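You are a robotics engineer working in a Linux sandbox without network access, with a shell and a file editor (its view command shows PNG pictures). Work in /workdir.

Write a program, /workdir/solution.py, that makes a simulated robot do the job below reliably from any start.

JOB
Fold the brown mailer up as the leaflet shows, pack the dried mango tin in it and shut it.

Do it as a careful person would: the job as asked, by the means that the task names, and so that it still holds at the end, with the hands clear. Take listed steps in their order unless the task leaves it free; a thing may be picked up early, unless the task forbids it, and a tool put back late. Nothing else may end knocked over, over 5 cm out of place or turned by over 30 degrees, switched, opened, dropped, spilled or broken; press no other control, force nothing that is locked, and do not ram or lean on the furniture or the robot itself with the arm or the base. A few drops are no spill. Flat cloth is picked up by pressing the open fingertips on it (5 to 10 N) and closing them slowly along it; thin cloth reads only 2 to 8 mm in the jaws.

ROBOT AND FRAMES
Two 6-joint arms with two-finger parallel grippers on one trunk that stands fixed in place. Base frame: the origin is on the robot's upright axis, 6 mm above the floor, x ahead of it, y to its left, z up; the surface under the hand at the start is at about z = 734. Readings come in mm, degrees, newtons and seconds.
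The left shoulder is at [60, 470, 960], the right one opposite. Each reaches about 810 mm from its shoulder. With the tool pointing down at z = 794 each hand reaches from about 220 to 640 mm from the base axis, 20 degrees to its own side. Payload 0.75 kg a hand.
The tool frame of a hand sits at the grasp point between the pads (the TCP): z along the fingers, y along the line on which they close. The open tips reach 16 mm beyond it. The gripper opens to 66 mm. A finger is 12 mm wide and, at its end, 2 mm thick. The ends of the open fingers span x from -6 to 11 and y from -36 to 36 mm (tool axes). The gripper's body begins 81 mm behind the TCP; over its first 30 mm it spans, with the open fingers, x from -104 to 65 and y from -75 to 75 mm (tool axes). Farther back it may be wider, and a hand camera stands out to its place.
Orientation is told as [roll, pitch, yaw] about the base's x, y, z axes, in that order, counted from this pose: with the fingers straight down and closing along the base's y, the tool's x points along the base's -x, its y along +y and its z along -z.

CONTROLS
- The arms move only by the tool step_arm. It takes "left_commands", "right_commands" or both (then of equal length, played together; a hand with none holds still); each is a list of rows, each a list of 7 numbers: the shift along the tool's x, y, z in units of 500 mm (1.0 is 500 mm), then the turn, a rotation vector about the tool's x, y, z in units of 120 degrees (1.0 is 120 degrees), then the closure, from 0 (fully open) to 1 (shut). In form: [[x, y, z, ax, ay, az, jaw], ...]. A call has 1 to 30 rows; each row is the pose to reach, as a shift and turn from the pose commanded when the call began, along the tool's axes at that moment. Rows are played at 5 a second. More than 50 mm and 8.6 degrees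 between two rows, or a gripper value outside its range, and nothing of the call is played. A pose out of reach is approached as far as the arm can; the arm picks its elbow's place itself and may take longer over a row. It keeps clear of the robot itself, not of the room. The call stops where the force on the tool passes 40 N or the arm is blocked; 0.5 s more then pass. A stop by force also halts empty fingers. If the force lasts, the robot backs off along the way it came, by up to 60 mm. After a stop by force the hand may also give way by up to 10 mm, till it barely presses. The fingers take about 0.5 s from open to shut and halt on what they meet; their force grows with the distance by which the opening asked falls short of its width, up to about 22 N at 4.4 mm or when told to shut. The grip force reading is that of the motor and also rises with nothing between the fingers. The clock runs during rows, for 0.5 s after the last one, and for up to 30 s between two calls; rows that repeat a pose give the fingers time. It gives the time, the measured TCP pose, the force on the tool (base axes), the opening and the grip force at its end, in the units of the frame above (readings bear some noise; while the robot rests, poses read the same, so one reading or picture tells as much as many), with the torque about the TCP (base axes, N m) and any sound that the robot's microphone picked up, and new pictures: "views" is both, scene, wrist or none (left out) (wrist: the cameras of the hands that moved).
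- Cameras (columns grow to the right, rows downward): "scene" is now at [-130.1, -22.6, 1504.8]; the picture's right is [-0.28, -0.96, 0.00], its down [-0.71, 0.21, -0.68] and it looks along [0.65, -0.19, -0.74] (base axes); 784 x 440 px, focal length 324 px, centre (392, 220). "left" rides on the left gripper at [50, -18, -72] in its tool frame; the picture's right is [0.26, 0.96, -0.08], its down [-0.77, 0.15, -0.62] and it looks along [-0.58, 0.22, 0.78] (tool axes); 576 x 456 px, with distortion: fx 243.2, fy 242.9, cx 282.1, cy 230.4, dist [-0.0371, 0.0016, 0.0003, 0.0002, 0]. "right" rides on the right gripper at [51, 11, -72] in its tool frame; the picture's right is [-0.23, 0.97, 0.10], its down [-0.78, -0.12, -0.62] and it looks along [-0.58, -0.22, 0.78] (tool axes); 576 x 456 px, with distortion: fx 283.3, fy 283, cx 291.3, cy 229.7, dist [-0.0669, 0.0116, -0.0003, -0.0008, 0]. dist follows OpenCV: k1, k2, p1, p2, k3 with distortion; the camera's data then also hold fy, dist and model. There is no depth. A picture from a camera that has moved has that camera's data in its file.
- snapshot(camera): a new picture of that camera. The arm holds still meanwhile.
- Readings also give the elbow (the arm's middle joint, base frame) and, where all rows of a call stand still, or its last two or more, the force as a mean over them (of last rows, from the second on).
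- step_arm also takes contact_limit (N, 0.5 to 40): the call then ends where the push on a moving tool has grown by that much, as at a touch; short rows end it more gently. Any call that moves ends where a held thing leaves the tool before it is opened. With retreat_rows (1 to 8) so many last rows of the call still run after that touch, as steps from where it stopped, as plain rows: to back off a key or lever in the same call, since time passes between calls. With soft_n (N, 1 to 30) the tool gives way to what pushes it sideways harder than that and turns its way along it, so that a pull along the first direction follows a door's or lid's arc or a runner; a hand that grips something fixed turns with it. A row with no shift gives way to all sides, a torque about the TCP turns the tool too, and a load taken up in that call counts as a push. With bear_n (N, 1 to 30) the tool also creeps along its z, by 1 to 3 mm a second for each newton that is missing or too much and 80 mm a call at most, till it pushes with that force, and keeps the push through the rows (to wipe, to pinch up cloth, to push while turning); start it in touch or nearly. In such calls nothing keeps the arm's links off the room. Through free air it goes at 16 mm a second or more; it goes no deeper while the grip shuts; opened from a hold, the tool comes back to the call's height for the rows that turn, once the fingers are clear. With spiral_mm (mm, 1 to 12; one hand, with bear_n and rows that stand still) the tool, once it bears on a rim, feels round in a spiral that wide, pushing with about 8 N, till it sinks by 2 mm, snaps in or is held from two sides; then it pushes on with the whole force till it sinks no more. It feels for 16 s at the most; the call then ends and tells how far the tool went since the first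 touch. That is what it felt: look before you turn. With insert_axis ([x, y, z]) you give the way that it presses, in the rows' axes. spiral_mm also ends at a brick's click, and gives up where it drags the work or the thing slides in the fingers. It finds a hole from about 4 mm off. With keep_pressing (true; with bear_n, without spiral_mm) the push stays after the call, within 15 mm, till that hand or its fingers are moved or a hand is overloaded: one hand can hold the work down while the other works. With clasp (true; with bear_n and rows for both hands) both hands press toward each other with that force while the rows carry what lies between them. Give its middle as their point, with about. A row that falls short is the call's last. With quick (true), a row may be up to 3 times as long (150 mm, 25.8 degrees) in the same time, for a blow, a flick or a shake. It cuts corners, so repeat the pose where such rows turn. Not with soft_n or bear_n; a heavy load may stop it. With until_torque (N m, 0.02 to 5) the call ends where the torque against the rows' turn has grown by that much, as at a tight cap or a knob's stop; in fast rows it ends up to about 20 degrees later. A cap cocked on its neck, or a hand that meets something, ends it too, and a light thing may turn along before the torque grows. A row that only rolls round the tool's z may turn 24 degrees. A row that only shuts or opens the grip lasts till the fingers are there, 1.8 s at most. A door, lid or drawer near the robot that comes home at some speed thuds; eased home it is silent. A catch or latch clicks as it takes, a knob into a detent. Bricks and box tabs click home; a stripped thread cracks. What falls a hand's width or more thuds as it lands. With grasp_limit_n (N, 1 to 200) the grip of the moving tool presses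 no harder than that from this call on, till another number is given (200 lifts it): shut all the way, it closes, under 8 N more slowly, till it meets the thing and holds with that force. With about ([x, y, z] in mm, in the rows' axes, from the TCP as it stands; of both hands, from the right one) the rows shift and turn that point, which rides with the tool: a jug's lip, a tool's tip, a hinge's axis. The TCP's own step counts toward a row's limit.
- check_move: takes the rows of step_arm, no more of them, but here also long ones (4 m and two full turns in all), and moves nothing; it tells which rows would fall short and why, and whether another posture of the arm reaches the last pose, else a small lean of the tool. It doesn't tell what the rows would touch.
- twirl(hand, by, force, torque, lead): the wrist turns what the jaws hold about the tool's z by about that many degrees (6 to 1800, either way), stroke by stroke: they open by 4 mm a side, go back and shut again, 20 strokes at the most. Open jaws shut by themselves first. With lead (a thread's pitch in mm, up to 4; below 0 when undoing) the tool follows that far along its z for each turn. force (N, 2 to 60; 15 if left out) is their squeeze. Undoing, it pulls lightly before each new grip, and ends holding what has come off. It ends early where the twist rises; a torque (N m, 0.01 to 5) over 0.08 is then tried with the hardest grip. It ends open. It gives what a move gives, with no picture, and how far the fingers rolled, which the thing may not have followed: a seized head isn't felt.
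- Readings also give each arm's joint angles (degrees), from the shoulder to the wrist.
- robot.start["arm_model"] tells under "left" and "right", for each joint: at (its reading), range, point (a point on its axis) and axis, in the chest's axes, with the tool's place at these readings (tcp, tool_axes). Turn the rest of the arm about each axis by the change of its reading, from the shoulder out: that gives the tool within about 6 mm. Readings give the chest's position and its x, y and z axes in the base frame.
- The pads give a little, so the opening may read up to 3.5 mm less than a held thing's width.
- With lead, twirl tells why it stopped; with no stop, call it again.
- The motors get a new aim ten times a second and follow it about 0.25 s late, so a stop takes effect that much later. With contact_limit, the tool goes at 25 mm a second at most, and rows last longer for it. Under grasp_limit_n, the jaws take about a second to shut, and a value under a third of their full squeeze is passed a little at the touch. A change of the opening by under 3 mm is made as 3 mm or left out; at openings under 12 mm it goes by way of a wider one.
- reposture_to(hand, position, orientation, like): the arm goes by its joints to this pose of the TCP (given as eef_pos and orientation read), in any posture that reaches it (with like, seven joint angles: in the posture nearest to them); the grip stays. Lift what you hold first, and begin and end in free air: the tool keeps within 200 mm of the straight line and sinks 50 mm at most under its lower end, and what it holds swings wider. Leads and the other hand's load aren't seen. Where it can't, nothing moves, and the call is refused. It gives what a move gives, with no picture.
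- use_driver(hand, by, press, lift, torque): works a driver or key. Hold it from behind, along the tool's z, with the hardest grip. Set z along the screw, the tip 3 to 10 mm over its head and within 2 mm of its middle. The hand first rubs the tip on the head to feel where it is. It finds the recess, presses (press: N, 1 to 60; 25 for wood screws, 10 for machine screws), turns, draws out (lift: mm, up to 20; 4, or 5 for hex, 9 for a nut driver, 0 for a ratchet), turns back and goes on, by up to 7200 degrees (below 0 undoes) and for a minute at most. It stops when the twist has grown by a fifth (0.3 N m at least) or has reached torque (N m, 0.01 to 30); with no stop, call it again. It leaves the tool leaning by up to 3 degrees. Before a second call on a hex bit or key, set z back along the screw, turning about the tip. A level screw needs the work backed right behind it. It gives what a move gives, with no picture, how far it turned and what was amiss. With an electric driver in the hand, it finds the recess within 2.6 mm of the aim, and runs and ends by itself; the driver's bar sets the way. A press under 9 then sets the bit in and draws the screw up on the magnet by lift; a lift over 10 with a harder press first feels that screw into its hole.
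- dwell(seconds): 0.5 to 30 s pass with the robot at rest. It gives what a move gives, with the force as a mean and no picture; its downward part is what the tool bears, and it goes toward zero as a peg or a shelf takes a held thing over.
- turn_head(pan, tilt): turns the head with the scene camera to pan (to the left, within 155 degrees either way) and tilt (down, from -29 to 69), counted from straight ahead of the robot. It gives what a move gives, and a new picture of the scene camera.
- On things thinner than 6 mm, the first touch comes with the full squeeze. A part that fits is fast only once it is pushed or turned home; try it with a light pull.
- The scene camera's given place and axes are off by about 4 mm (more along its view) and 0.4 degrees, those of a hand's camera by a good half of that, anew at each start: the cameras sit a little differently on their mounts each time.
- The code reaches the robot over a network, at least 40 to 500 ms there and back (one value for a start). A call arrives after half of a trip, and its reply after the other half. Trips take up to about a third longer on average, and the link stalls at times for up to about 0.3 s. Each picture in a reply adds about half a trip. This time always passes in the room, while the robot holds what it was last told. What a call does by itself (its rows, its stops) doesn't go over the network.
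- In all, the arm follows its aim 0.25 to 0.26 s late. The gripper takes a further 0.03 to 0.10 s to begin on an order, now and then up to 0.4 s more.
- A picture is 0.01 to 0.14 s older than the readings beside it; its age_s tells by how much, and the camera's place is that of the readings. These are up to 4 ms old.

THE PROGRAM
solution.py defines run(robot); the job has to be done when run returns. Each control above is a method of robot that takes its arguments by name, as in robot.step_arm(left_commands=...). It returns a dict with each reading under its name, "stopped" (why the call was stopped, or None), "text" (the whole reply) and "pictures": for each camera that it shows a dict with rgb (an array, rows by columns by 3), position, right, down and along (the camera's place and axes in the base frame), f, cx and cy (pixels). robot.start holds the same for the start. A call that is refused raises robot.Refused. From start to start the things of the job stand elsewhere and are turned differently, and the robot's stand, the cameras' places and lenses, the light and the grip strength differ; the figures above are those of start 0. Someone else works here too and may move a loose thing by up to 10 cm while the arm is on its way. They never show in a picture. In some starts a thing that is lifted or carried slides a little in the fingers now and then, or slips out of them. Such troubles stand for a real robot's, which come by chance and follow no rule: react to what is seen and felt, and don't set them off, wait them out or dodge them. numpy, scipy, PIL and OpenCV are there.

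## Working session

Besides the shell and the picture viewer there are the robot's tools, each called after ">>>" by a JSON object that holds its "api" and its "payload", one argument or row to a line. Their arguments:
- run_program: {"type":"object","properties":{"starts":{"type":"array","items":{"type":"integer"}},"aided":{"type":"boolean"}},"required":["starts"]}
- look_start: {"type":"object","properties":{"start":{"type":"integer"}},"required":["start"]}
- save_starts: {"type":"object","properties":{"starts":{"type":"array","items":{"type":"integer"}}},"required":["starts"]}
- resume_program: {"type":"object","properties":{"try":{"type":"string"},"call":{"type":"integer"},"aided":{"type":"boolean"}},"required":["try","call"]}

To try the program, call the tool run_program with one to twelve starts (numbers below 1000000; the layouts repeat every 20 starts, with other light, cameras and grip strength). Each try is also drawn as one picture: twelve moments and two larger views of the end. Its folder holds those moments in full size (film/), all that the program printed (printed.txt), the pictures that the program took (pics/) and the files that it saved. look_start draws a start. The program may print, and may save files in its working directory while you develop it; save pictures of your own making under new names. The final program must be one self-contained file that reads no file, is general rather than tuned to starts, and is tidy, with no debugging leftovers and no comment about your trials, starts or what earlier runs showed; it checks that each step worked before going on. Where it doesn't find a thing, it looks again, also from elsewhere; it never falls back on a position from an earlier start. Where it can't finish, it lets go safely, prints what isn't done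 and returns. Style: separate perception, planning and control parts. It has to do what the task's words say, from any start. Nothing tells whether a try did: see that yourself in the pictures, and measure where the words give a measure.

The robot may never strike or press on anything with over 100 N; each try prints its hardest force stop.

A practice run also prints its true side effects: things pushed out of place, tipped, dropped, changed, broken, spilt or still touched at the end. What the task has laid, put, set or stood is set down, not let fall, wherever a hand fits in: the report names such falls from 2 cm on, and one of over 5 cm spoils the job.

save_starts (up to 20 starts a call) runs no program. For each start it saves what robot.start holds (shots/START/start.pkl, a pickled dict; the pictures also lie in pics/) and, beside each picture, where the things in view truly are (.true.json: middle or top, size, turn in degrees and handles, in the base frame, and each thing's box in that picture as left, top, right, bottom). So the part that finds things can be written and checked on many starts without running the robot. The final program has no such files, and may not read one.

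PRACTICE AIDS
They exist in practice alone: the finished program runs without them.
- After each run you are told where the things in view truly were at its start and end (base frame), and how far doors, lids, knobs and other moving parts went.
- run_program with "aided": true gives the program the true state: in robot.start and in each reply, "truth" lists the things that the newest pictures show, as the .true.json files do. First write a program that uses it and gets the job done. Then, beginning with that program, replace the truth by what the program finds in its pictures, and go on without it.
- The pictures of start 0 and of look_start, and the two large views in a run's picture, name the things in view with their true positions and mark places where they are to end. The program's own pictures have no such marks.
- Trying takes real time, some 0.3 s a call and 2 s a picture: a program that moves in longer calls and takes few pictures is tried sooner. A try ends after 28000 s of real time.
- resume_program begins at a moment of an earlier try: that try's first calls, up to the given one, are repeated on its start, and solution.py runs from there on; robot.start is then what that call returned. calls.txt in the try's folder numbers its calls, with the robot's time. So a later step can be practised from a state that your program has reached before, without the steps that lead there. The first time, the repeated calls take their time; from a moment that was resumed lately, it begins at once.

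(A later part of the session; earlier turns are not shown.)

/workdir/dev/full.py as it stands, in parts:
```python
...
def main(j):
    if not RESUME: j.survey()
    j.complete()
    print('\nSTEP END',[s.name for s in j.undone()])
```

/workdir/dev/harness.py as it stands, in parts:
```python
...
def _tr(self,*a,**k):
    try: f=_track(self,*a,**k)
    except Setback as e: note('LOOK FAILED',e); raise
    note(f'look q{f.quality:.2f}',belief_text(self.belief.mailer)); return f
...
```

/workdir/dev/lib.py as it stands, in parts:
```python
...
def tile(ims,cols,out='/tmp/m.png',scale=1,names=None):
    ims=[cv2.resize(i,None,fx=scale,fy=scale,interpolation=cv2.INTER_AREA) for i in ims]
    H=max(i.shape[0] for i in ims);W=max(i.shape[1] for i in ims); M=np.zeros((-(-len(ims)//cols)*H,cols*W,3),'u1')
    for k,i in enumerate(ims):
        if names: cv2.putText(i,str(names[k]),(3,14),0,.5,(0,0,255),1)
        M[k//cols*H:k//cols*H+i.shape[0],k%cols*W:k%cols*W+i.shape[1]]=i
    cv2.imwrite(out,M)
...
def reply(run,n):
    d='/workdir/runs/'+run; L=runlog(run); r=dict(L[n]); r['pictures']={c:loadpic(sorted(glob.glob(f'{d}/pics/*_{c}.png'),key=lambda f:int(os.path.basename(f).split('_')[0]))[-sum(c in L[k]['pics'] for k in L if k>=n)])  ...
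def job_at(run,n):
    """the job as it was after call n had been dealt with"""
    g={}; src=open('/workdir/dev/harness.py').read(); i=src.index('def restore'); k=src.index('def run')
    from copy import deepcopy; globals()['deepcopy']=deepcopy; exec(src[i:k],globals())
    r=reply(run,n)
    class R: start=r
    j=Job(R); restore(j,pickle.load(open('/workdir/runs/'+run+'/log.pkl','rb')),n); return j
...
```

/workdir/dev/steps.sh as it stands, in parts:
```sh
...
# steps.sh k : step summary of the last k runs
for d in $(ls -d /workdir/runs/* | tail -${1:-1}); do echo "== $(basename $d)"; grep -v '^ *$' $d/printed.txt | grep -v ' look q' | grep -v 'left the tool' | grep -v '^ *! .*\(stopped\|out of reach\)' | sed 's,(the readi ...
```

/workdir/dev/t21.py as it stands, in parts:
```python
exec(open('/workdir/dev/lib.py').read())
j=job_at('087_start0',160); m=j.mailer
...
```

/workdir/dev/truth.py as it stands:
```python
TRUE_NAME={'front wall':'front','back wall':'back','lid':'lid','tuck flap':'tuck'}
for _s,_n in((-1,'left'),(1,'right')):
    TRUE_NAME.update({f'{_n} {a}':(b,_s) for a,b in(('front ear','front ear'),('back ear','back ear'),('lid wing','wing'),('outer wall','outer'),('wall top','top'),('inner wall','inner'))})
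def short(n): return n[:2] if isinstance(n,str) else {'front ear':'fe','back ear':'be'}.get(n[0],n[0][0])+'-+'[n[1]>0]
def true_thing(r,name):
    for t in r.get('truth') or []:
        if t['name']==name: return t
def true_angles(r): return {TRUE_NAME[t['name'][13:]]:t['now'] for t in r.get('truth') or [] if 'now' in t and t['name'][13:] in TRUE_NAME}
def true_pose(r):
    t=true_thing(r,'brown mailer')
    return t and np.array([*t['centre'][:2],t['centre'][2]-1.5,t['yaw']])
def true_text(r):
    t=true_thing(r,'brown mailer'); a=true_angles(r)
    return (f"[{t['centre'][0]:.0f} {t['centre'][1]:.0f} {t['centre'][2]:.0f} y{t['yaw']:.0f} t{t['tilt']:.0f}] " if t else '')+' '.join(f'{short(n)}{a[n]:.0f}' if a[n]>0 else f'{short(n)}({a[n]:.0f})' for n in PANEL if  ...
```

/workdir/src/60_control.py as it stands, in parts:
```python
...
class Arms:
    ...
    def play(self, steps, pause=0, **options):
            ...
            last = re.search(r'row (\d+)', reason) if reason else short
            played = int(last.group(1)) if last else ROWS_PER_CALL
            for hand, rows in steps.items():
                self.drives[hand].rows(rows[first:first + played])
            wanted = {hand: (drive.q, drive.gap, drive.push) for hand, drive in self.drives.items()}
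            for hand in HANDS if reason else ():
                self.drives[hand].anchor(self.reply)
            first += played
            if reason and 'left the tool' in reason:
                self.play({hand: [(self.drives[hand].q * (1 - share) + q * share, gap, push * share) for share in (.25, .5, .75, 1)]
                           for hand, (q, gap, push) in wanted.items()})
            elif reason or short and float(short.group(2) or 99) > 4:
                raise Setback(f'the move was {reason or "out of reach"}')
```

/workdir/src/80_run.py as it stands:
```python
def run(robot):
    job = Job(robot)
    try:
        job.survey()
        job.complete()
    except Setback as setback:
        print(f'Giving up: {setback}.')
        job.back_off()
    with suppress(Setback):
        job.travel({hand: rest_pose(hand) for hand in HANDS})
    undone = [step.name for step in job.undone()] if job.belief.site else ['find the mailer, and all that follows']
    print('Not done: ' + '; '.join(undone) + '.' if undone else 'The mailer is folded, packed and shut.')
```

>>> {"api": "run_program", "payload": {
  "starts": [7,8,10,11,12,13],
  "aided": true
}}

```text
start 7: the program ran to its end; ended at 526 s after 141 calls; force stops 0; side effects: none; picture: runs/088_start7/film.png
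truly, at the start (base frame, mm): brown mailer middle [455.0, -21.0, 737.0], turned -146.0 degrees; dried mango tin middle [403.0, -338.0, 752.0], turned -154.0 degrees; brown mailer inside top [457.0, -25.0, 738.0], turned -146.0 degrees; brown mailer front wall middle [408.0, 47.0, 737.0], turned to 0.0 degrees (shut 90.0, open 0.0); brown mailer right front ear middle [316.0, -17.0, 737.0], turned to -0.0 degrees (shut 90.0, open 0.0); brown mailer right outer wall middle [358.0, -87.0, 737.0], turned to -0.0 degrees (shut 90.0, open 0.0); brown mailer left front ear middle [501.0, 110.0, 737.0], turned to -0.0 degrees (shut 90.0, open 0.0); brown mailer right wall top middle [333.0, -104.0, 737.0], turned to 0.0 degrees (shut 90.0, open 0.0); brown mailer right lid wing middle [467.0, -214.0, 737.0], turned to 0.0 degrees (shut 90.0, open 0.0); brown mailer right inner wall middle [309.0, -121.0, 737.0], turned to 0.0 degrees (shut 90.0, open 0.0); brown mailer right back ear middle [408.0, -152.0, 737.0], turned to 0.0 degrees (shut 90.0, open 0.0); brown mailer left outer wall middle [552.0, 45.0, 737.0], turned to -0.0 degrees (shut 90.0, open 0.0); brown mailer back wall middle [502.0, -90.0, 737.0], turned to -0.0 degrees (shut 90.0, open 0.0); brown mailer lid middle [548.0, -157.0, 737.0], turned to -0.0 degrees (shut 90.0, open 0.0); brown mailer left wall top middle [576.0, 62.0, 737.0], turned to 0.0 degrees (shut 90.0, open 0.0); brown mailer tuck flap middle [591.0, -221.0, 737.0], turned to -0.0 degrees (shut 90.0, open 0.0)
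truly, at the end (base frame, mm): brown mailer middle [412.0, -75.0, 737.0], turned -102.0 degrees; dried mango tin middle [406.0, -466.0, 752.0], turned -177.0 degrees; brown mailer inside top [416.0, -76.0, 738.0], turned -102.0 degrees; brown mailer right lid wing middle [499.0, -195.0, 831.0], turned to 0.2 degrees (shut 90.0, open 0.0); brown mailer right back ear middle [441.0, -172.0, 771.0], turned to 86.8 degrees (shut 90.0, open 0.0); brown mailer right front ear middle [356.0, -152.0, 767.0], turned to 89.1 degrees (shut 90.0, open 0.0); brown mailer right inner wall middle [374.0, -247.0, 737.0], turned to -0.0 degrees (shut 90.0, open 0.0); brown mailer right wall top middle [381.0, -219.0, 737.0], turned to 0.2 degrees (shut 90.0, open 0.0); brown mailer right outer wall middle [387.0, -190.0, 737.0], turned to 0.2 degrees (shut 90.0, open 0.0); brown mailer tuck flap middle [529.0, -100.0, 895.0], turned to 72.6 degrees (shut 90.0, open 0.0); brown mailer left front ear middle [393.0, 19.0, 767.0], turned to 89.0 degrees (shut 90.0, open 0.0); brown mailer left inner wall middle [449.0, 98.0, 737.0], turned to 0.0 degrees (shut 90.0, open 0.0); brown mailer left wall top middle [443.0, 69.0, 737.0], turned to -0.0 degrees (shut 90.0, open 0.0); brown mailer lid middle [520.0, -98.0, 830.0], turned to 4.1 degrees (shut 90.0, open 0.0); brown mailer left outer wall middle [437.0, 40.0, 737.0], turned to 0.0 degrees (shut 90.0, open 0.0); brown mailer left back ear middle [478.0, 1.0, 771.0], turned to 89.8 degrees (shut 90.0, open 0.0)
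truly, parts that move: brown mailer front wall turns from 90 (shut) to 0 (open) degrees: 0 at the start, 0 to 139.9 on the way, 76.9 at the end; brown mailer right front ear turns from 90 (shut) to 0 (open) degrees: -0 at the start, -8.4 to 172 on the way, 89.1 at the end; brown mailer right outer wall turns from 90 (shut) to 0 (open) degrees: -0 at the start, -0 to 0.4 on the way, 0.2 at the end; brown mailer left front ear turns from 90 (shut) to 0 (open) degrees: -0 at the start, -8.4 to 172 on the way, 89 at the end; brown mailer right wall top turns from 90 (shut) to 0 (open) degrees: 0 at the start, 0 to 0.3 on the way, 0.2 at the end; brown mailer right lid wing turns from 90 (shut) to 0 (open) degrees: 0 at the start, 0 to 0.2 on the way, 0.2 at the end; brown mailer right inner wall turns from 90 (shut) to 0 (open) degrees: 0 at the start, 0 to 0 on the way, -0 at the end; brown mailer right back ear turns from 90 (shut) to 0 (open) degrees: 0 at the start, -0.1 to 169.4 on the way, 86.8 at the end

start 8: the program ran to its end; ended at 735 s after 180 calls; force stops 2, the hardest at 41 N; side effects: none; picture: runs/088_start8/film.png
truly, at the start (base frame, mm): brown mailer middle [463.0, 144.0, 750.0], turned -26.0 degrees; dried mango tin middle [391.0, -71.0, 765.0], turned 117.0 degrees; brown mailer inside top [465.0, 148.0, 751.0], turned -26.0 degrees; brown mailer front wall middle [428.0, 69.0, 750.0], turned to 0.0 degrees (shut 90.0, open 0.0); brown mailer left front ear middle [327.0, 118.0, 750.0], turned to -0.0 degrees (shut 90.0, open 0.0); brown mailer right front ear middle [529.0, 22.0, 750.0], turned to -0.0 degrees (shut 90.0, open 0.0); brown mailer left wall top middle [331.0, 207.0, 750.0], turned to -0.0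 degrees (shut 90.0, open 0.0); brown mailer left inner wall middle [304.0, 220.0, 750.0], turned to -0.0 degrees (shut 90.0, open 0.0); brown mailer left outer wall middle [357.0, 195.0, 750.0], turned to -0.0 degrees (shut 90.0, open 0.0); brown mailer left back ear middle [397.0, 266.0, 750.0], turned to 0.0 degrees (shut 90.0, open 0.0); brown mailer left lid wing middle [446.0, 336.0, 750.0], turned to 0.0 degrees (shut 90.0, open 0.0); brown mailer back wall middle [499.0, 219.0, 750.0], turned to -0.0 degrees (shut 90.0, open 0.0); brown mailer right outer wall middle [570.0, 93.0, 750.0], turned to -0.0 degrees (shut 90.0, open 0.0); leaflet middle [681.0, -124.0, 881.0], turned -138.0 degrees; brown mailer right wall top middle [596.0, 80.0, 750.0], turned to 0.0 degrees (shut 90.0, open 0.0); brown mailer lid middle [534.0, 292.0, 750.0], turned to -0.0 degrees (shut 90.0, open 0.0)
truly, at the end (base frame, mm): brown mailer middle [405.0, 77.0, 750.0], turned -99.0 degrees; dried mango tin middle [381.0, -295.0, 765.0], turned 71.0 degrees; brown mailer inside top [409.0, 76.0, 751.0], turned -99.0 degrees; brown mailer left front ear middle [362.0, 197.0, 775.0], turned to -6.3 degrees (shut 90.0, open 0.0); brown mailer right lid wing middle [489.0, -36.0, 850.0], turned to 0.2 degrees (shut 90.0, open 0.0); brown mailer left lid wing middle [519.0, 159.0, 850.0], turned to 0.2 degrees (shut 90.0, open 0.0); brown mailer right inner wall middle [378.0, -98.0, 750.0], turned to 0.6 degrees (shut 90.0, open 0.0); brown mailer left inner wall middle [432.0, 252.0, 750.0], turned to -0.0 degrees (shut 90.0, open 0.0); brown mailer left wall top middle [427.0, 223.0, 750.0], turned to -0.0 degrees (shut 90.0, open 0.0); brown mailer right front ear middle [345.0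, -23.0, 776.0], turned to 34.8 degrees (shut 90.0, open 0.0); brown mailer right wall top middle [382.0, -69.0, 750.0], turned to 0.2 degrees (shut 90.0, open 0.0); brown mailer left outer wall middle [423.0, 193.0, 750.0], turned to 0.0 degrees (shut 90.0, open 0.0); brown mailer right back ear middle [452.0, -44.0, 774.0], turned to -0.8 degrees (shut 90.0, open 0.0); brown mailer left back ear middle [487.0, 178.0, 774.0], turned to -0.8 degrees (shut 90.0, open 0.0); brown mailer right outer wall middle [387.0, -39.0, 750.0], turned to -0.0 degrees (shut 90.0, open 0.0); brown mailer front wall middle [347.0, 86.0, 776.0], turned to 85.8 degrees (shut 90.0, open 0.0)
truly, parts that move: brown mailer front wall turns from 90 (shut) to 0 (open) degrees: 0 at the start, 0 to 144.8 on the way, 85.8 at the end; brown mailer left front ear turns from 90 (shut) to 0 (open) degrees: -0 at the start, -18.3 to 1.3 on the way, -6.3 at the end; brown mailer right front ear turns from 90 (shut) to 0 (open) degrees: -0 at the start, -18.3 to 68 on the way, 34.8 at the end; brown mailer left wall top turns from 90 (shut) to 0 (open) degrees: -0 at the start, -0 to -0 on the way, -0 at the end; brown mailer left inner wall turns from 90 (shut) to 0 (open) degrees: -0 at the start, -0 to -0 on the way, -0 at the end; brown mailer left outer wall turns from 90 (shut) to 0 (open) degrees: -0 at the start, -1.4 to 0.9 on the way, 0 at the end; brown mailer left back ear turns from 90 (shut) to 0 (open) degrees: 0 at the start, -9.5 to 0.1 on the way, -0.8 at the end; brown mailer left lid wing turns from 90 (shut) to 0 (open) degrees: 0 at the start, 0 to 0.2 on the way, 0.2 at the end

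start 10: the program ran to its end; ended at 744 s after 239 calls; force stops 0; side effects: none; picture: runs/088_start10/film.png
truly, at the start (base frame, mm): brown mailer middle [342.0, 121.0, 733.0], turned -132.0 degrees; dried mango tin middle [503.0, -149.0, 748.0], turned -138.0 degrees; brown mailer inside top [345.0, 118.0, 734.0], turned -132.0 degrees; brown mailer right lid wing middle [399.0, -63.0, 733.0], turned to 0.0 degrees (shut 90.0, open 0.0); brown mailer right back ear middle [327.0, -17.0, 733.0], turned to 0.0 degrees (shut 90.0, open 0.0); brown mailer left front ear middle [356.0, 259.0, 733.0], turned to -0.0 degrees (shut 90.0, open 0.0); brown mailer left outer wall middle [420.0, 208.0, 733.0], turned to -0.0 degrees (shut 90.0, open 0.0); brown mailer right inner wall middle [223.0, -11.0, 733.0], turned to 0.0 degrees (shut 90.0, open 0.0); brown mailer left wall top middle [440.0, 230.0, 733.0], turned to 0.0 degrees (shut 90.0, open 0.0); brown mailer right wall top middle [243.0, 11.0, 733.0], turned to 0.0 degrees (shut 90.0, open 0.0); brown mailer front wall middle [280.0, 176.0, 733.0], turned to 0.0 degrees (shut 90.0, open 0.0); brown mailer right outer wall middle [263.0, 33.0, 733.0], turned to -0.0 degrees (shut 90.0, open 0.0); brown mailer left inner wall middle [460.0, 252.0, 733.0], turned to 0.0 degrees (shut 90.0, open 0.0); brown mailer lid middle [464.0, 11.0, 733.0], turned to -0.0 degrees (shut 90.0, open 0.0); brown mailer left back ear middle [477.0, 149.0, 733.0], turned to 0.0 degrees (shut 90.0, open 0.0); brown mailer back wall middle [403.0, 65.0, 733.0], turned to -0.0 degrees (shut 90.0, open 0.0)
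truly, at the end (base frame, mm): brown mailer left wall top middle [369.0, 98.0, 786.0], turned to 91.5 degrees (shut 90.0, open 0.0); brown mailer right wall top middle [365.0, -77.0, 786.0], turned to 92.8 degrees (shut 90.0, open 0.0); brown mailer left outer wall middle [369.0, 102.0, 760.0], turned to 89.5 degrees (shut 90.0, open 0.0); brown mailer right outer wall middle [365.0, -81.0, 760.0], turned to 89.5 degrees (shut 90.0, open 0.0); brown mailer left lid wing middle [369.0, 90.0, 764.0], turned to 88.8 degrees (shut 90.0, open 0.0); brown mailer left inner wall middle [369.0, 94.0, 760.0], turned to 87.7 degrees (shut 90.0, open 0.0); brown mailer right lid wing middle [366.0, -69.0, 764.0], turned to 88.8 degrees (shut 90.0, open 0.0); brown mailer right inner wall middle [365.0, -73.0, 759.0], turned to 86.4 degrees (shut 90.0, open 0.0); brown mailer lid middle [368.0, 10.0, 783.0], turned to 91.5 degrees (shut 90.0, open 0.0); brown mailer front wall middle [310.0, 12.0, 759.0], turned to 89.3 degrees (shut 90.0, open 0.0); brown mailer tuck flap middle [313.0, 12.0, 758.0], turned to 88.0 degrees (shut 90.0, open 0.0); brown mailer back wall middle [423.0, 9.0, 759.0], turned to 90.9 degrees (shut 90.0, open 0.0); leaflet middle [731.0, 128.0, 864.0], turned -97.0 degrees
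truly, parts that move: brown mailer right lid wing turns from 90 (shut) to 0 (open) degrees: 0 at the start, 0 to 156.2 on the way, 88.8 at the end; brown mailer right back ear turns from 90 (shut) to 0 (open) degrees: 0 at the start, -15.7 to 165.6 on the way, 89.5 at the end; brown mailer left front ear turns from 90 (shut) to 0 (open) degrees: -0 at the start, -27.9 to 169.9 on the way, 89.5 at the end; brown mailer left outer wall turns from 90 (shut) to 0 (open) degrees: -0 at the start, -0 to 90.5 on the way, 89.5 at the end; brown mailer right inner wall turns from 90 (shut) to 0 (open) degrees: 0 at the start, 0 to 108.8 on the way, 86.4 at the end; brown mailer left wall top turns from 90 (shut) to 0 (open) degrees: 0 at the start, 0 to 94.1 on the way, 91.5 at the end; brown mailer right wall top turns from 90 (shut) to 0 (open) degrees: 0 at the start, 0 to 94.1 on the way, 92.8 at the end; brown mailer front wall turns from 90 (shut) to 0 (open) degrees: 0 at the start, 0 to 149.1 on the way, 89.3 at the end

start 11: the program ran to its end; ended at 331 s after 101 calls; force stops 0; side effects: none; picture: runs/088_start11/film.png
truly, at the start (base frame, mm): brown mailer middle [310.0, 228.0, 749.0], turned -70.0 degrees; dried mango tin middle [278.0, 7.0, 765.0], turned 145.0 degrees; brown mailer inside top [314.0, 229.0, 751.0], turned -70.0 degrees; brown mailer right inner wall middle [372.0, 62.0, 749.0], turned to 0.0 degrees (shut 90.0, open 0.0); brown mailer right wall top middle [361.0, 90.0, 749.0], turned to 0.0 degrees (shut 90.0, open 0.0); brown mailer right outer wall middle [351.0, 118.0, 749.0], turned to -0.0 degrees (shut 90.0, open 0.0); brown mailer right front ear middle [272.0, 94.0, 749.0], turned to -0.0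 degrees (shut 90.0, open 0.0); brown mailer left back ear middle [348.0, 361.0, 749.0], turned to 0.0 degrees (shut 90.0, open 0.0); brown mailer left outer wall middle [269.0, 338.0, 749.0], turned to -0.0 degrees (shut 90.0, open 0.0); brown mailer right back ear middle [426.0, 151.0, 749.0], turned to 0.0 degrees (shut 90.0, open 0.0); brown mailer left wall top middle [259.0, 366.0, 749.0], turned to 0.0 degrees (shut 90.0, open 0.0); brown mailer left inner wall middle [249.0, 394.0, 749.0], turned to 0.0 degrees (shut 90.0, open 0.0); brown mailer left lid wing middle [431.0, 378.0, 749.0], turned to 0.0 degrees (shut 90.0, open 0.0); brown mailer back wall middle [388.0, 257.0, 749.0], turned to -0.0 degrees (shut 90.0, open 0.0); brown mailer lid middle [464.0, 285.0, 749.0], turned to -0.0 degrees (shut 90.0, open 0.0); brown mailer front wall middle [232.0, 199.0, 749.0], turned to 0.0 degrees (shut 90.0, open 0.0)
truly, at the end (base frame, mm): brown mailer middle [324.0, -105.0, 755.0], turned -11.0 degrees; dried mango tin middle [501.0, -302.0, 765.0], turned -147.0 degrees; brown mailer inside top [325.0, -101.0, 756.0], turned -11.0 degrees; brown mailer right front ear middle [420.0, -204.0, 770.0], turned to 0.0 degrees (shut 90.0, open 0.0); brown mailer front wall middle [309.0, -184.0, 770.0], turned to 19.1 degrees (shut 90.0, open 0.0); brown mailer right wall top middle [469.0, -133.0, 755.0], turned to -0.0 degrees (shut 90.0, open 0.0); brown mailer right inner wall middle [498.0, -138.0, 755.0], turned to -0.0 degrees (shut 90.0, open 0.0); brown mailer right outer wall middle [440.0, -127.0, 755.0], turned to 0.2 degrees (shut 90.0, open 0.0); brown mailer left front ear middle [200.0, -165.0, 764.0], turned to -15.2 degrees (shut 90.0,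 open 0.0); brown mailer tuck flap middle [344.0, -4.0, 874.0], turned to 66.2 degrees (shut 90.0, open 0.0); brown mailer right back ear middle [450.0, -46.0, 751.0], turned to 0.2 degrees (shut 90.0, open 0.0); leaflet middle [666.0, 76.0, 881.0], turned -118.0 degrees; brown mailer right lid wing middle [443.0, -9.0, 809.0], turned to -1.2 degrees (shut 90.0, open 0.0); brown mailer lid middle [346.0, 9.0, 808.0], turned to 79.0 degrees (shut 90.0, open 0.0); brown mailer left lid wing middle [249.0, 28.0, 809.0], turned to -1.2 degrees (shut 90.0, open 0.0); brown mailer back wall middle [340.0, -24.0, 751.0], turned to 8.8 degrees (shut 90.0, open 0.0)
truly, parts that move: brown mailer right inner wall turns from 90 (shut) to 0 (open) degrees: 0 at the start, 0 to 0 on the way, -0 at the end; brown mailer right wall top turns from 90 (shut) to 0 (open) degrees: 0 at the start, 0 to 0 on the way, -0 at the end; brown mailer right outer wall turns from 90 (shut) to 0 (open) degrees: -0 at the start, -0 to 0.8 on the way, 0.2 at the end; brown mailer right front ear turns from 90 (shut) to 0 (open) degrees: -0 at the start, -0 to 0.1 on the way, 0 at the end; brown mailer left back ear turns from 90 (shut) to 0 (open) degrees: 0 at the start, 0 to 1.7 on the way, 1.3 at the end; brown mailer left outer wall turns from 90 (shut) to 0 (open) degrees: -0 at the start, -6.7 to 0.8 on the way, -0 at the end; brown mailer right back ear turns from 90 (shut) to 0 (open) degrees: 0 at the start, 0 to 0.2 on the way, 0.2 at the end; brown mailer left wall top turns from 90 (shut) to 0 (open) degrees: 0 at the start, 0 to 0.7 on the way, 0.7 at the end

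start 12: the program ran to its end; ended at 806 s after 247 calls; force stops 0; side effects: none; picture: runs/088_start12/film.png
truly, at the start (base frame, mm): brown mailer middle [441.0, 385.0, 740.0], turned 156.0 degrees; dried mango tin middle [364.0, -64.0, 756.0], turned 153.0 degrees; brown mailer inside top [439.0, 382.0, 742.0], turned 156.0 degrees; brown mailer front wall middle [475.0, 461.0, 740.0], turned to 0.0 degrees (shut 90.0, open 0.0); brown mailer right outer wall middle [334.0, 434.0, 740.0], turned to -0.0 degrees (shut 90.0, open 0.0); brown mailer right front ear middle [372.0, 506.0, 740.0], turned to -0.0 degrees (shut 90.0, open 0.0); brown mailer right wall top middle [306.0, 446.0, 740.0], turned to 0.0 degrees (shut 90.0, open 0.0); brown mailer tuck flap middle [340.0, 165.0, 740.0], turned to -0.0 degrees (shut 90.0, open 0.0); brown mailer back wall middle [406.0, 310.0, 740.0], turned to -0.0 degrees (shut 90.0, open 0.0); brown mailer right back ear middle [305.0, 357.0, 740.0], turned to 0.0 degrees (shut 90.0, open 0.0); brown mailer right inner wall middle [280.0, 459.0, 740.0], turned to 0.0 degrees (shut 90.0, open 0.0); brown mailer left front ear middle [576.0, 413.0, 740.0], turned to -0.0 degrees (shut 90.0, open 0.0); brown mailer left outer wall middle [547.0, 337.0, 740.0], turned to -0.0 degrees (shut 90.0, open 0.0); brown mailer left back ear middle [509.0, 265.0, 740.0], turned to 0.0 degrees (shut 90.0, open 0.0); brown mailer left wall top middle [575.0, 324.0, 740.0], turned to 0.0 degrees (shut 90.0, open 0.0); brown mailer lid middle [372.0, 236.0, 740.0], turned to -0.0 degrees (shut 90.0, open 0.0)
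truly, at the end (base frame, mm): brown mailer left wall top middle [366.0, 88.0, 793.0], turned to 92.2 degrees (shut 90.0, open 0.0); brown mailer right wall top middle [373.0, -88.0, 793.0], turned to 92.8 degrees (shut 90.0, open 0.0); brown mailer left outer wall middle [365.0, 91.0, 767.0], turned to 89.5 degrees (shut 90.0, open 0.0); brown mailer left lid wing middle [366.0, 80.0, 772.0], turned to 88.8 degrees (shut 90.0, open 0.0); brown mailer right outer wall middle [373.0, -91.0, 767.0], turned to 89.5 degrees (shut 90.0, open 0.0); brown mailer left inner wall middle [366.0, 84.0, 767.0], turned to 87.0 degrees (shut 90.0, open 0.0); brown mailer right lid wing middle [372.0, -80.0, 772.0], turned to 88.8 degrees (shut 90.0, open 0.0); brown mailer right inner wall middle [373.0, -84.0, 767.0], turned to 86.4 degrees (shut 90.0, open 0.0); brown mailer lid middle [370.0, 0.0, 791.0], turned to 91.0 degrees (shut 90.0, open 0.0); brown mailer front wall middle [312.0, -2.0, 767.0], turned to 89.1 degrees (shut 90.0, open 0.0); brown mailer tuck flap middle [315.0, -2.0, 766.0], turned to 88.5 degrees (shut 90.0, open 0.0); brown mailer back wall middle [425.0, 2.0, 767.0], turned to 91.4 degrees (shut 90.0, open 0.0)
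truly, parts that move: brown mailer front wall turns from 90 (shut) to 0 (open) degrees: 0 at the start, 0 to 149.1 on the way, 89.1 at the end; brown mailer right outer wall turns from 90 (shut) to 0 (open) degrees: -0 at the start, -0 to 90.5 on the way, 89.5 at the end; brown mailer right front ear turns from 90 (shut) to 0 (open) degrees: -0 at the start, -28 to 170 on the way, 89.5 at the end; brown mailer right wall top turns from 90 (shut) to 0 (open) degrees: 0 at the start, 0 to 94.1 on the way, 92.8 at the end; brown mailer tuck flap turns from 90 (shut) to 0 (open) degrees: -0 at the start, -0 to 129.4 on the way, 88.5 at the end; brown mailer back wall turns from 90 (shut) to 0 (open) degrees: -0 at the start, -0 to 144.5 on the way, 91.4 at the end; brown mailer right back ear turns from 90 (shut) to 0 (open) degrees: 0 at the start, -17.3 to 164 on the way, 89.5 at the end; brown mailer right inner wall turns from 90 (shut) to 0 (open) degrees: 0 at the start, 0 to 105.1 on the way, 86.4 at the end

start 13: the program ran to its end; ended at 772 s after 252 calls; force stops 0; side effects: none; picture: runs/088_start13/film.png
truly, at the start (base frame, mm): brown mailer middle [352.0, 132.0, 749.0], turned -65.0 degrees; dried mango tin middle [464.0, -266.0, 765.0], turned 21.0 degrees; brown mailer inside top [356.0, 134.0, 751.0], turned -65.0 degrees; brown mailer back wall middle [427.0, 168.0, 749.0], turned to -0.0 degrees (shut 90.0, open 0.0); brown mailer left back ear middle [379.0, 269.0, 749.0], turned to 0.0 degrees (shut 90.0, open 0.0); brown mailer left outer wall middle [302.0, 239.0, 749.0], turned to -0.0 degrees (shut 90.0, open 0.0); brown mailer left wall top middle [290.0, 266.0, 749.0], turned to 0.0 degrees (shut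 90.0, open 0.0); brown mailer lid middle [501.0, 202.0, 749.0], turned to -0.0 degrees (shut 90.0, open 0.0); brown mailer front wall middle [277.0, 97.0, 749.0], turned to 0.0 degrees (shut 90.0, open 0.0); brown mailer left lid wing middle [460.0, 292.0, 749.0], turned to 0.0 degrees (shut 90.0, open 0.0); brown mailer right back ear middle [474.0, 65.0, 749.0], turned to 0.0 degrees (shut 90.0, open 0.0); brown mailer left front ear middle [231.0, 199.0, 749.0], turned to -0.0 degrees (shut 90.0, open 0.0); brown mailer left inner wall middle [277.0, 292.0, 749.0], turned to 0.0 degrees (shut 90.0, open 0.0); brown mailer right outer wall middle [402.0, 26.0, 749.0], turned to -0.0 degrees (shut 90.0, open 0.0); brown mailer right lid wing middle [544.0, 113.0, 749.0], turned to 0.0 degrees (shut 90.0, open 0.0); brown mailer right wall top middle [414.0, -1.0, 749.0], turned to 0.0 degrees (shut 90.0, open 0.0)
truly, at the end (base frame, mm): brown mailer right wall top middle [377.0, -95.0, 802.0], turned to 92.7 degrees (shut 90.0, open 0.0); brown mailer left wall top middle [366.0, 81.0, 802.0], turned to 91.5 degrees (shut 90.0, open 0.0); brown mailer right outer wall middle [377.0, -98.0, 776.0], turned to 89.5 degrees (shut 90.0, open 0.0); brown mailer left outer wall middle [365.0, 84.0, 776.0], turned to 89.5 degrees (shut 90.0, open 0.0); brown mailer right lid wing middle [376.0, -87.0, 781.0], turned to 88.8 degrees (shut 90.0, open 0.0); brown mailer left lid wing middle [366.0, 73.0, 781.0], turned to 88.8 degrees (shut 90.0, open 0.0); brown mailer right inner wall middle [377.0, -91.0, 776.0], turned to 86.5 degrees (shut 90.0, open 0.0); brown mailer left inner wall middle [366.0, 77.0, 776.0], turned to 87.8 degrees (shut 90.0, open 0.0); brown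 mailer lid middle [372.0, -7.0, 800.0], turned to 91.0 degrees (shut 90.0, open 0.0); brown mailer front wall middle [315.0, -11.0, 776.0], turned to 89.0 degrees (shut 90.0, open 0.0); brown mailer tuck flap middle [318.0, -11.0, 775.0], turned to 88.6 degrees (shut 90.0, open 0.0); brown mailer back wall middle [427.0, -3.0, 776.0], turned to 91.4 degrees (shut 90.0, open 0.0); leaflet middle [750.0, 367.0, 881.0], turned -84.0 degrees
truly, parts that move: brown mailer back wall turns from 90 (shut) to 0 (open) degrees: -0 at the start, -0 to 148.1 on the way, 91.4 at the end; brown mailer left back ear turns from 90 (shut) to 0 (open) degrees: 0 at the start, -26.2 to 168.2 on the way, 89.5 at the end; brown mailer left outer wall turns from 90 (shut) to 0 (open) degrees: -0 at the start, -0 to 90.5 on the way, 89.5 at the end; brown mailer left wall top turns from 90 (shut) to 0 (open) degrees: 0 at the start, 0 to 94.1 on the way, 91.5 at the end; brown mailer lid turns from 90 (shut) to 0 (open) degrees: -0 at the start, -35.9 to 91 on the way, 91 at the end; brown mailer front wall turns from 90 (shut) to 0 (open) degrees: 0 at the start, 0 to 149.6 on the way, 89 at the end; brown mailer left lid wing turns from 90 (shut) to 0 (open) degrees: 0 at the start, -0.1 to 160.4 on the way, 88.8 at the end; brown mailer right back ear turns from 90 (shut) to 0 (open) degrees: 0 at the start, -26.2 to 165.3 on the way, 89.5 at the end
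```

```bash
cd /workdir && cat > dev/brief.py <<'E'
# brief.py K : one line of steps per run, with failures
import sys,glob,re
for d in sorted(glob.glob('/workdir/runs/*'))[-int(sys.argv[1]):]:
    out=[]
    for l in open(d+'/printed.txt'):
        if l.startswith('STEP END'): out.append('\n   END '+l[9:80].strip())
        elif l.startswith('STEP'):
            w=l.split(); out.append(' '+w[1]+''.join(x[:3].capitalize() for x in w[3:] if x not in('the','to','and','in','off','over'))[:9])
        elif l.startswith('Trying'): out.append('[FAIL '+l.split(': ',1)[1].strip().replace('the ','')[:75]+']')
        elif 'LOOK FAILED' in l: out.append('[LOOK]')
        elif 'thud' in l or 'left the tool' in l: out.append('['+l.strip()[:70]+']')
        elif 'WRONG' in l:
            w=[x for x in l.split('WRONG')[1].split() if not re.match(r'[ti][-+]',x)]
            if w: out.append('[WRONG '+' '.join(w)+']')
        elif 'Error' in l or 'Setback' in l or l.startswith(('Giving','Not done','The mailer is')): out.append('\n   '+l.strip()[:200])
    print('==',d.split('/')[-1],''.join(out))
E
python3 dev/brief.py 6
```

```text
== 088_start10  #3PutTinAsi #16LayBlaStr #24LayBlaStr #32GetLidTab #43CreTuc #52RaiFroBac #71TurTraFac #78FolRigFro #89FolRigBac #100FolLefFro #111FolLefBac #122GetLefSid #134RolLefSid #149PreLefSid #155GetRigSid #167RolRigSid #182PreRigSid #188FolLefWin #202FolRigWin #216PacTin #231ShuLid
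   END []
== 088_start11  #3PutTinAsi[FAIL tin is not to be seen.] #8FinTin #13PutTinAsi #24LayBlaStr #33LayBlaStr #41GetLidTab #52CreTuc #61LayBlaStr #69RaiFroBac[LOOK][FAIL mailer is not where it should be.][LOOK][LOOK][LOOK][LOOK][LOOK]
   raise Setback('the mailer is not where it should be')
   <run_path>.Setback: the mailer is not where it should be
   raise Setback('the mailer is not where it should be')
   <run_path>.Setback: the mailer is not where it should be
== 088_start12  #3PutTinAsi #14LayBlaStr #22LayBlaStr #30GetLidTab #49CreTuc #59RaiFroBac #78TurTraFac #86FolRigFro #97FolRigBac #108FolLefFro #119FolLefBac #130GetLefSid #142RolLefSid #157PreLefSid #163GetRigSid #175RolRigSid #190PreRigSid #196FolLefWin #210FolRigWin #224PacTin #239ShuLid
   END []
== 088_start13  #3PutTinAsi[FAIL a finger came down on tin.] #10PutTinAsi #23LayBlaStr #31LayBlaStr #39GetLidTab #58CreTuc #67RaiFroBac #86TurTraFac #93FolRigFro #104FolRigBac #115FolLefFro #126FolLefBac #137GetLefSid #149RolLefSid #164PreLefSid #170GetRigSid #182RolRigSid #197PreRigSid #203FolLefWin #217FolRigWin #231PacTin #244ShuLid[WRONG tu114]
   END []
== 088_start7  #3PutTinAsi #14LayBlaStr #22LayBlaStr #30LayBlaStr #38GetLidTab #49CreTuc #58RaiFroBac[FAIL move was out of reach.] #82TurTraFac #89FolRigFro #100FolRigBac #111FolLefFro #122FolLefBac #133RaiFroBac[FAIL out of reach of right arm.] #135RaiFroBac[FAIL out of reach of right arm.] #137RaiFroBac[FAIL out of reach of right arm.] #139RaiFroBac[FAIL out of reach of right arm.]
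   END ['raise the front and back walls', 'get the left side off the table', '
== 088_start8  #3PutTinAsi #18LayBlaStr #26LayBlaStr #34LayBlaStr #42GetLidTab #61CreTuc #70RaiFroBac[FAIL move was stopped in row 29 (left hand): force on tool passed its limit at 4] #82RaiFroBac[FAIL move was stopped in row 11 (left hand): force on tool passed its limit at 4] #102TurTraFac #109FolRigFro[FAIL move was out of reach.] #121FolRigFro[FAIL move was out of reach.] #133FolRigFro[FAIL move was out of reach.] #147TurTraFac #154FolRigFro[FAIL move was out of reach.] #168FolRigFro[FAIL move was out of reach.]
   END ['fold the right front ear in', 'fold the right back ear in', 'fold the
```

```bash
cd /workdir && cat > dev/seg.sh <<'E'
#!/bin/bash
# seg.sh run from to [width]
grep -v '^ *$' /workdir/runs/$1/printed.txt | awk -v a=$2 -v b=$3 '{if(match($0,/#[0-9]+/)){n=substr($0,RSTART+1,RLENGTH-1)+0} if(n>=a&&n<=b)print}' | cut -c1-${4:-200}
E
chmod +x dev/seg.sh; dev/seg.sh 088_start7 56 90; dev/seg.sh 088_start8 68 122; dev/seg.sh 088_start11 58 88; python3 - <<'E'
exec(open('/workdir/dev/lib.py').read())
for run in ('088_start7','088_start8','088_start11'):
    j=job_at(run,3); print(run,j.crosswise.state[:4],j.lengthwise.state[:4],j.belief.site.leaflet)
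tile([reply(run,n)['pictures']['scene']['rgb'][...,::-1].copy() for run,n in (('088_start7',58),('088_start8',70),('088_start11',69),('088_start8',109))],2)
E
```

```text
#58 159s look q0.71 [397 -113 735 y-22] li12 tu72 | [394 -110 737 y-22 t0] li13 tu73
  => [394 -110 737 y-22 t0] li13 tu73 
STEP #58 159s raise the front and back walls
#61 176s look q0.74 [397 -112 735 y-22] li12 tu72 | [394 -110 737 y-22 t0] li13 tu73
#72 213s look q0.80 [398 -114 736 y-22] fr140 ba101 li5 tu72 fe-(-9) fe+(-12) | [394 -110 737 y-22 t0] fr138 ba115 li16 tu78 fe-(-5) fe+(-5)
   ! 73 left hand out of reach, approached as far as the arm can: row 2 (row 2: joint 2 at its end (1 is at the shoulder); short by 3.0 mm and 0.0 degrees)
   ! 74 left hand out of reach, approached as far as the arm can: row 1 (row 1: joint 2 at its end (1 is at the shoulder); short by 3.0 mm and 0.0 degrees)
   ! 75 left hand out of reach, approached as far as the arm can: row 3 (row 3: joint 2 at its end (1 is at the shoulder); short by 3.0 mm and 0.0 degrees)
   ! 76 left hand out of reach, approached as far as the arm can: row 3 (row 3: joint 2 at its end (1 is at the shoulder); short by 4.0 mm and 0.0 degrees)
   ! 77 left hand out of reach, approached as far as the arm can: row 3 (row 3: joint 2 at its end (1 is at the shoulder); short by 5.0 mm and 0.0 degrees)
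Trying to raise the front and back walls: the move was out of reach.
#82 231s look q0.79 [395 -118 735 y-22] fr83 ba72 li5 tu73 fe+(-3) | [392 -116 737 y-22 t0] fr83 ba71 li6 tu74
  => [392 -116 737 y-22 t0] fr83 ba71 li6 tu74 
STEP #82 231s turn the tray to face the robot
#84 266s look q0.77 [395 -118 736 y-22] fr83 ba72 li5 tu73 fe+(-3) | [392 -116 737 y-22 t0] fr83 ba71 li6 tu74
#89 280s look q0.87 [407 -75 736 y-102] fr83 ba70 li3 tu75 | [405 -73 737 y-102 t0] li5 tu73
  => [405 -73 737 y-102 t0] li5 tu73 
STEP #89 280s fold the right front ear in
#70 219s look q0.71 [316 -39 748 y-12] ba6 li5 tu66 | [316 -40 750 y-12 t0] ba6 li5 tu65
  => [316 -40 750 y-12 t0] ba6 li5 tu65 
STEP #70 219s raise the front and back walls
#73 237s look q0.82 [316 -39 748 y-12] ba6 li5 tu66 | [316 -40 750 y-12 t0] ba6 li5 tu65
   ! 78 stopped in row 29 (left hand): the force on the tool passed its limit at 41 N (the readings are from after the stop); the commanded pose is now the measured one
Trying to raise the front and back walls: the move was stopped in row 29 (left hand): the force on the tool passed its limit at 41 N (the readings are from after the stop); the commanded pose is now t
#82 268s look q0.71 [325 -27 748 y-9] fr21 ba10 li3 tu65 | [326 -27 750 y-9 t0] fr22 ba8 li6 tu65
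  => [326 -27 750 y-9 t0] fr22 ba8 li6 tu65 
STEP #82 268s raise the front and back walls
#85 310s look q0.81 [325 -27 748 y-9] fr21 ba9 li3 tu65 | [326 -27 750 y-9 t0] fr22 ba8 li6 tu65
#96 352s look q0.85 [328 -30 748 y-9] fr143 ba98 li3 tu65 fe-(-12) fe+(-12) | [327 -29 750 y-9 t0] fr138 ba106 li9 tu65 fe-(-6) fe+(-6)
   ! 98 stopped in row 11 (left hand): the force on the tool passed its limit at 40 N (the readings are from after the stop); the commanded pose is now the measured one
Trying to raise the front and back walls: the move was stopped in row 11 (left hand): the force on the tool passed its limit at 40 N (the readings are from after the stop); the commanded pose is now t
#102 372s look q0.77 [326 -48 747 y-10] fr84 ba81 li(-13) tu49 fe-(-7) be-(-4) fe+(-8) be+(-4) | [327 -48 750 y-10 t0] fr86 ba76 li(-7) tu49 fe-(-6) fe+(-6)
  => [327 -48 750 y-10 t0] fr86 ba76 li(-7) tu49 fe-(-6) fe+(-6) 
STEP #102 372s turn the tray to face the robot
#104 409s look q0.73 [326 -48 748 y-10] fr84 ba80 li(-13) tu49 fe-(-7) be-(-4) fe+(-8) be+(-4) | [327 -48 750 y-10 t0] fr86 ba76 li(-7) tu49 fe-(-6) fe+(-6)
#109 427s look q0.82 [377 69 748 y-102] fr86 ba76 li(-11) tu51 fe-(-7) be-(-2) fe+(-7) | [376 69 750 y-102 t0] tu49 fe-(-6) fe+(-6)
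  => [376 69 750 y-102 t0] tu49 fe-(-6) fe+(-6) 
STEP #109 427s fold the right front ear in
#113 449s look q0.86 [377 69 748 y-102] fr86 ba77 li(-11) tu50 fe-(-7) be-(-2) fe+(-7) | [376 69 750 y-102 t0] fr86 ba75 li(-7) fe-(-6) fe+(-6)
   ! 116 right hand out of reach, approached as far as the arm can: row 6 (row 6: the arm would meet the robot's body; short by 6.0 mm and 0.0 degrees)
Trying to fold the right front ear in: the move was out of reach.
   ! 118 right hand out of reach, approached as far as the arm can: row 6 (row 6: the arm would meet the robot's body; short by 5.0 mm and 0.0 degrees)
#121 478s look q0.85 [378 68 748 y-102] fr85 ba76 li(-10) tu50 fe-(-7) fe+(-7) | [377 68 750 y-102 t0] tu49 fe-(-6) fe+(-6)
  => [377 68 750 y-102 t0] tu49 fe-(-6) fe+(-6) 
STEP #121 478s fold the right front ear in
#61 181s look q0.75 [319 -112 750 y-15] li6 tu67 | [315 -113 750 y-15 t0] li8 tu66
  => [315 -113 750 y-15 t0] li8 tu66 
STEP #61 181s lay the blank straight
#63 193s look q0.83 [319 -112 750 y-15] li6 tu67 | [315 -113 750 y-15 t0] li8 tu66
#69 207s look q0.73 [318 -119 749 y-12] li7 tu68 | [313 -120 750 y-13 t0] li9 tu66
  => [313 -120 750 y-13 t0] li9 tu66 
STEP #69 207s raise the front and back walls
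#72 216s look q0.79 [318 -119 749 y-12] li7 tu68 | [313 -120 750 y-13 t0] li9 tu66
#83 254s LOOK FAILED the mailer is not where it should be | [322 -105 767 y-12 t12] fr21 ba5 li138 tu79 fe-(-36) w-(-4) o-(-6) w+(-4)
Trying to raise the front and back walls: the mailer is not where it should be.
#87 268s LOOK FAILED the mailer is not where it should be | [324 -105 755 y-11 t5] fr19 ba9 li79 tu66 fe-(-15)
088_start7 [ 392.08 -112.48  733.14  -16.  ] [ 410.    -75.    733.14 -106.  ] [ 660. -260.  -46.]
088_start8 [320.95 -39.37 745.87  -8.  ] [ 390.     75.    745.87 -106.  ] [620. -50. -45.]
088_start11 [ 320.95 -114.37  749.12   -8.  ] [370.     0.   749.12 -90.  ] [595.  145.  -27.5]
```

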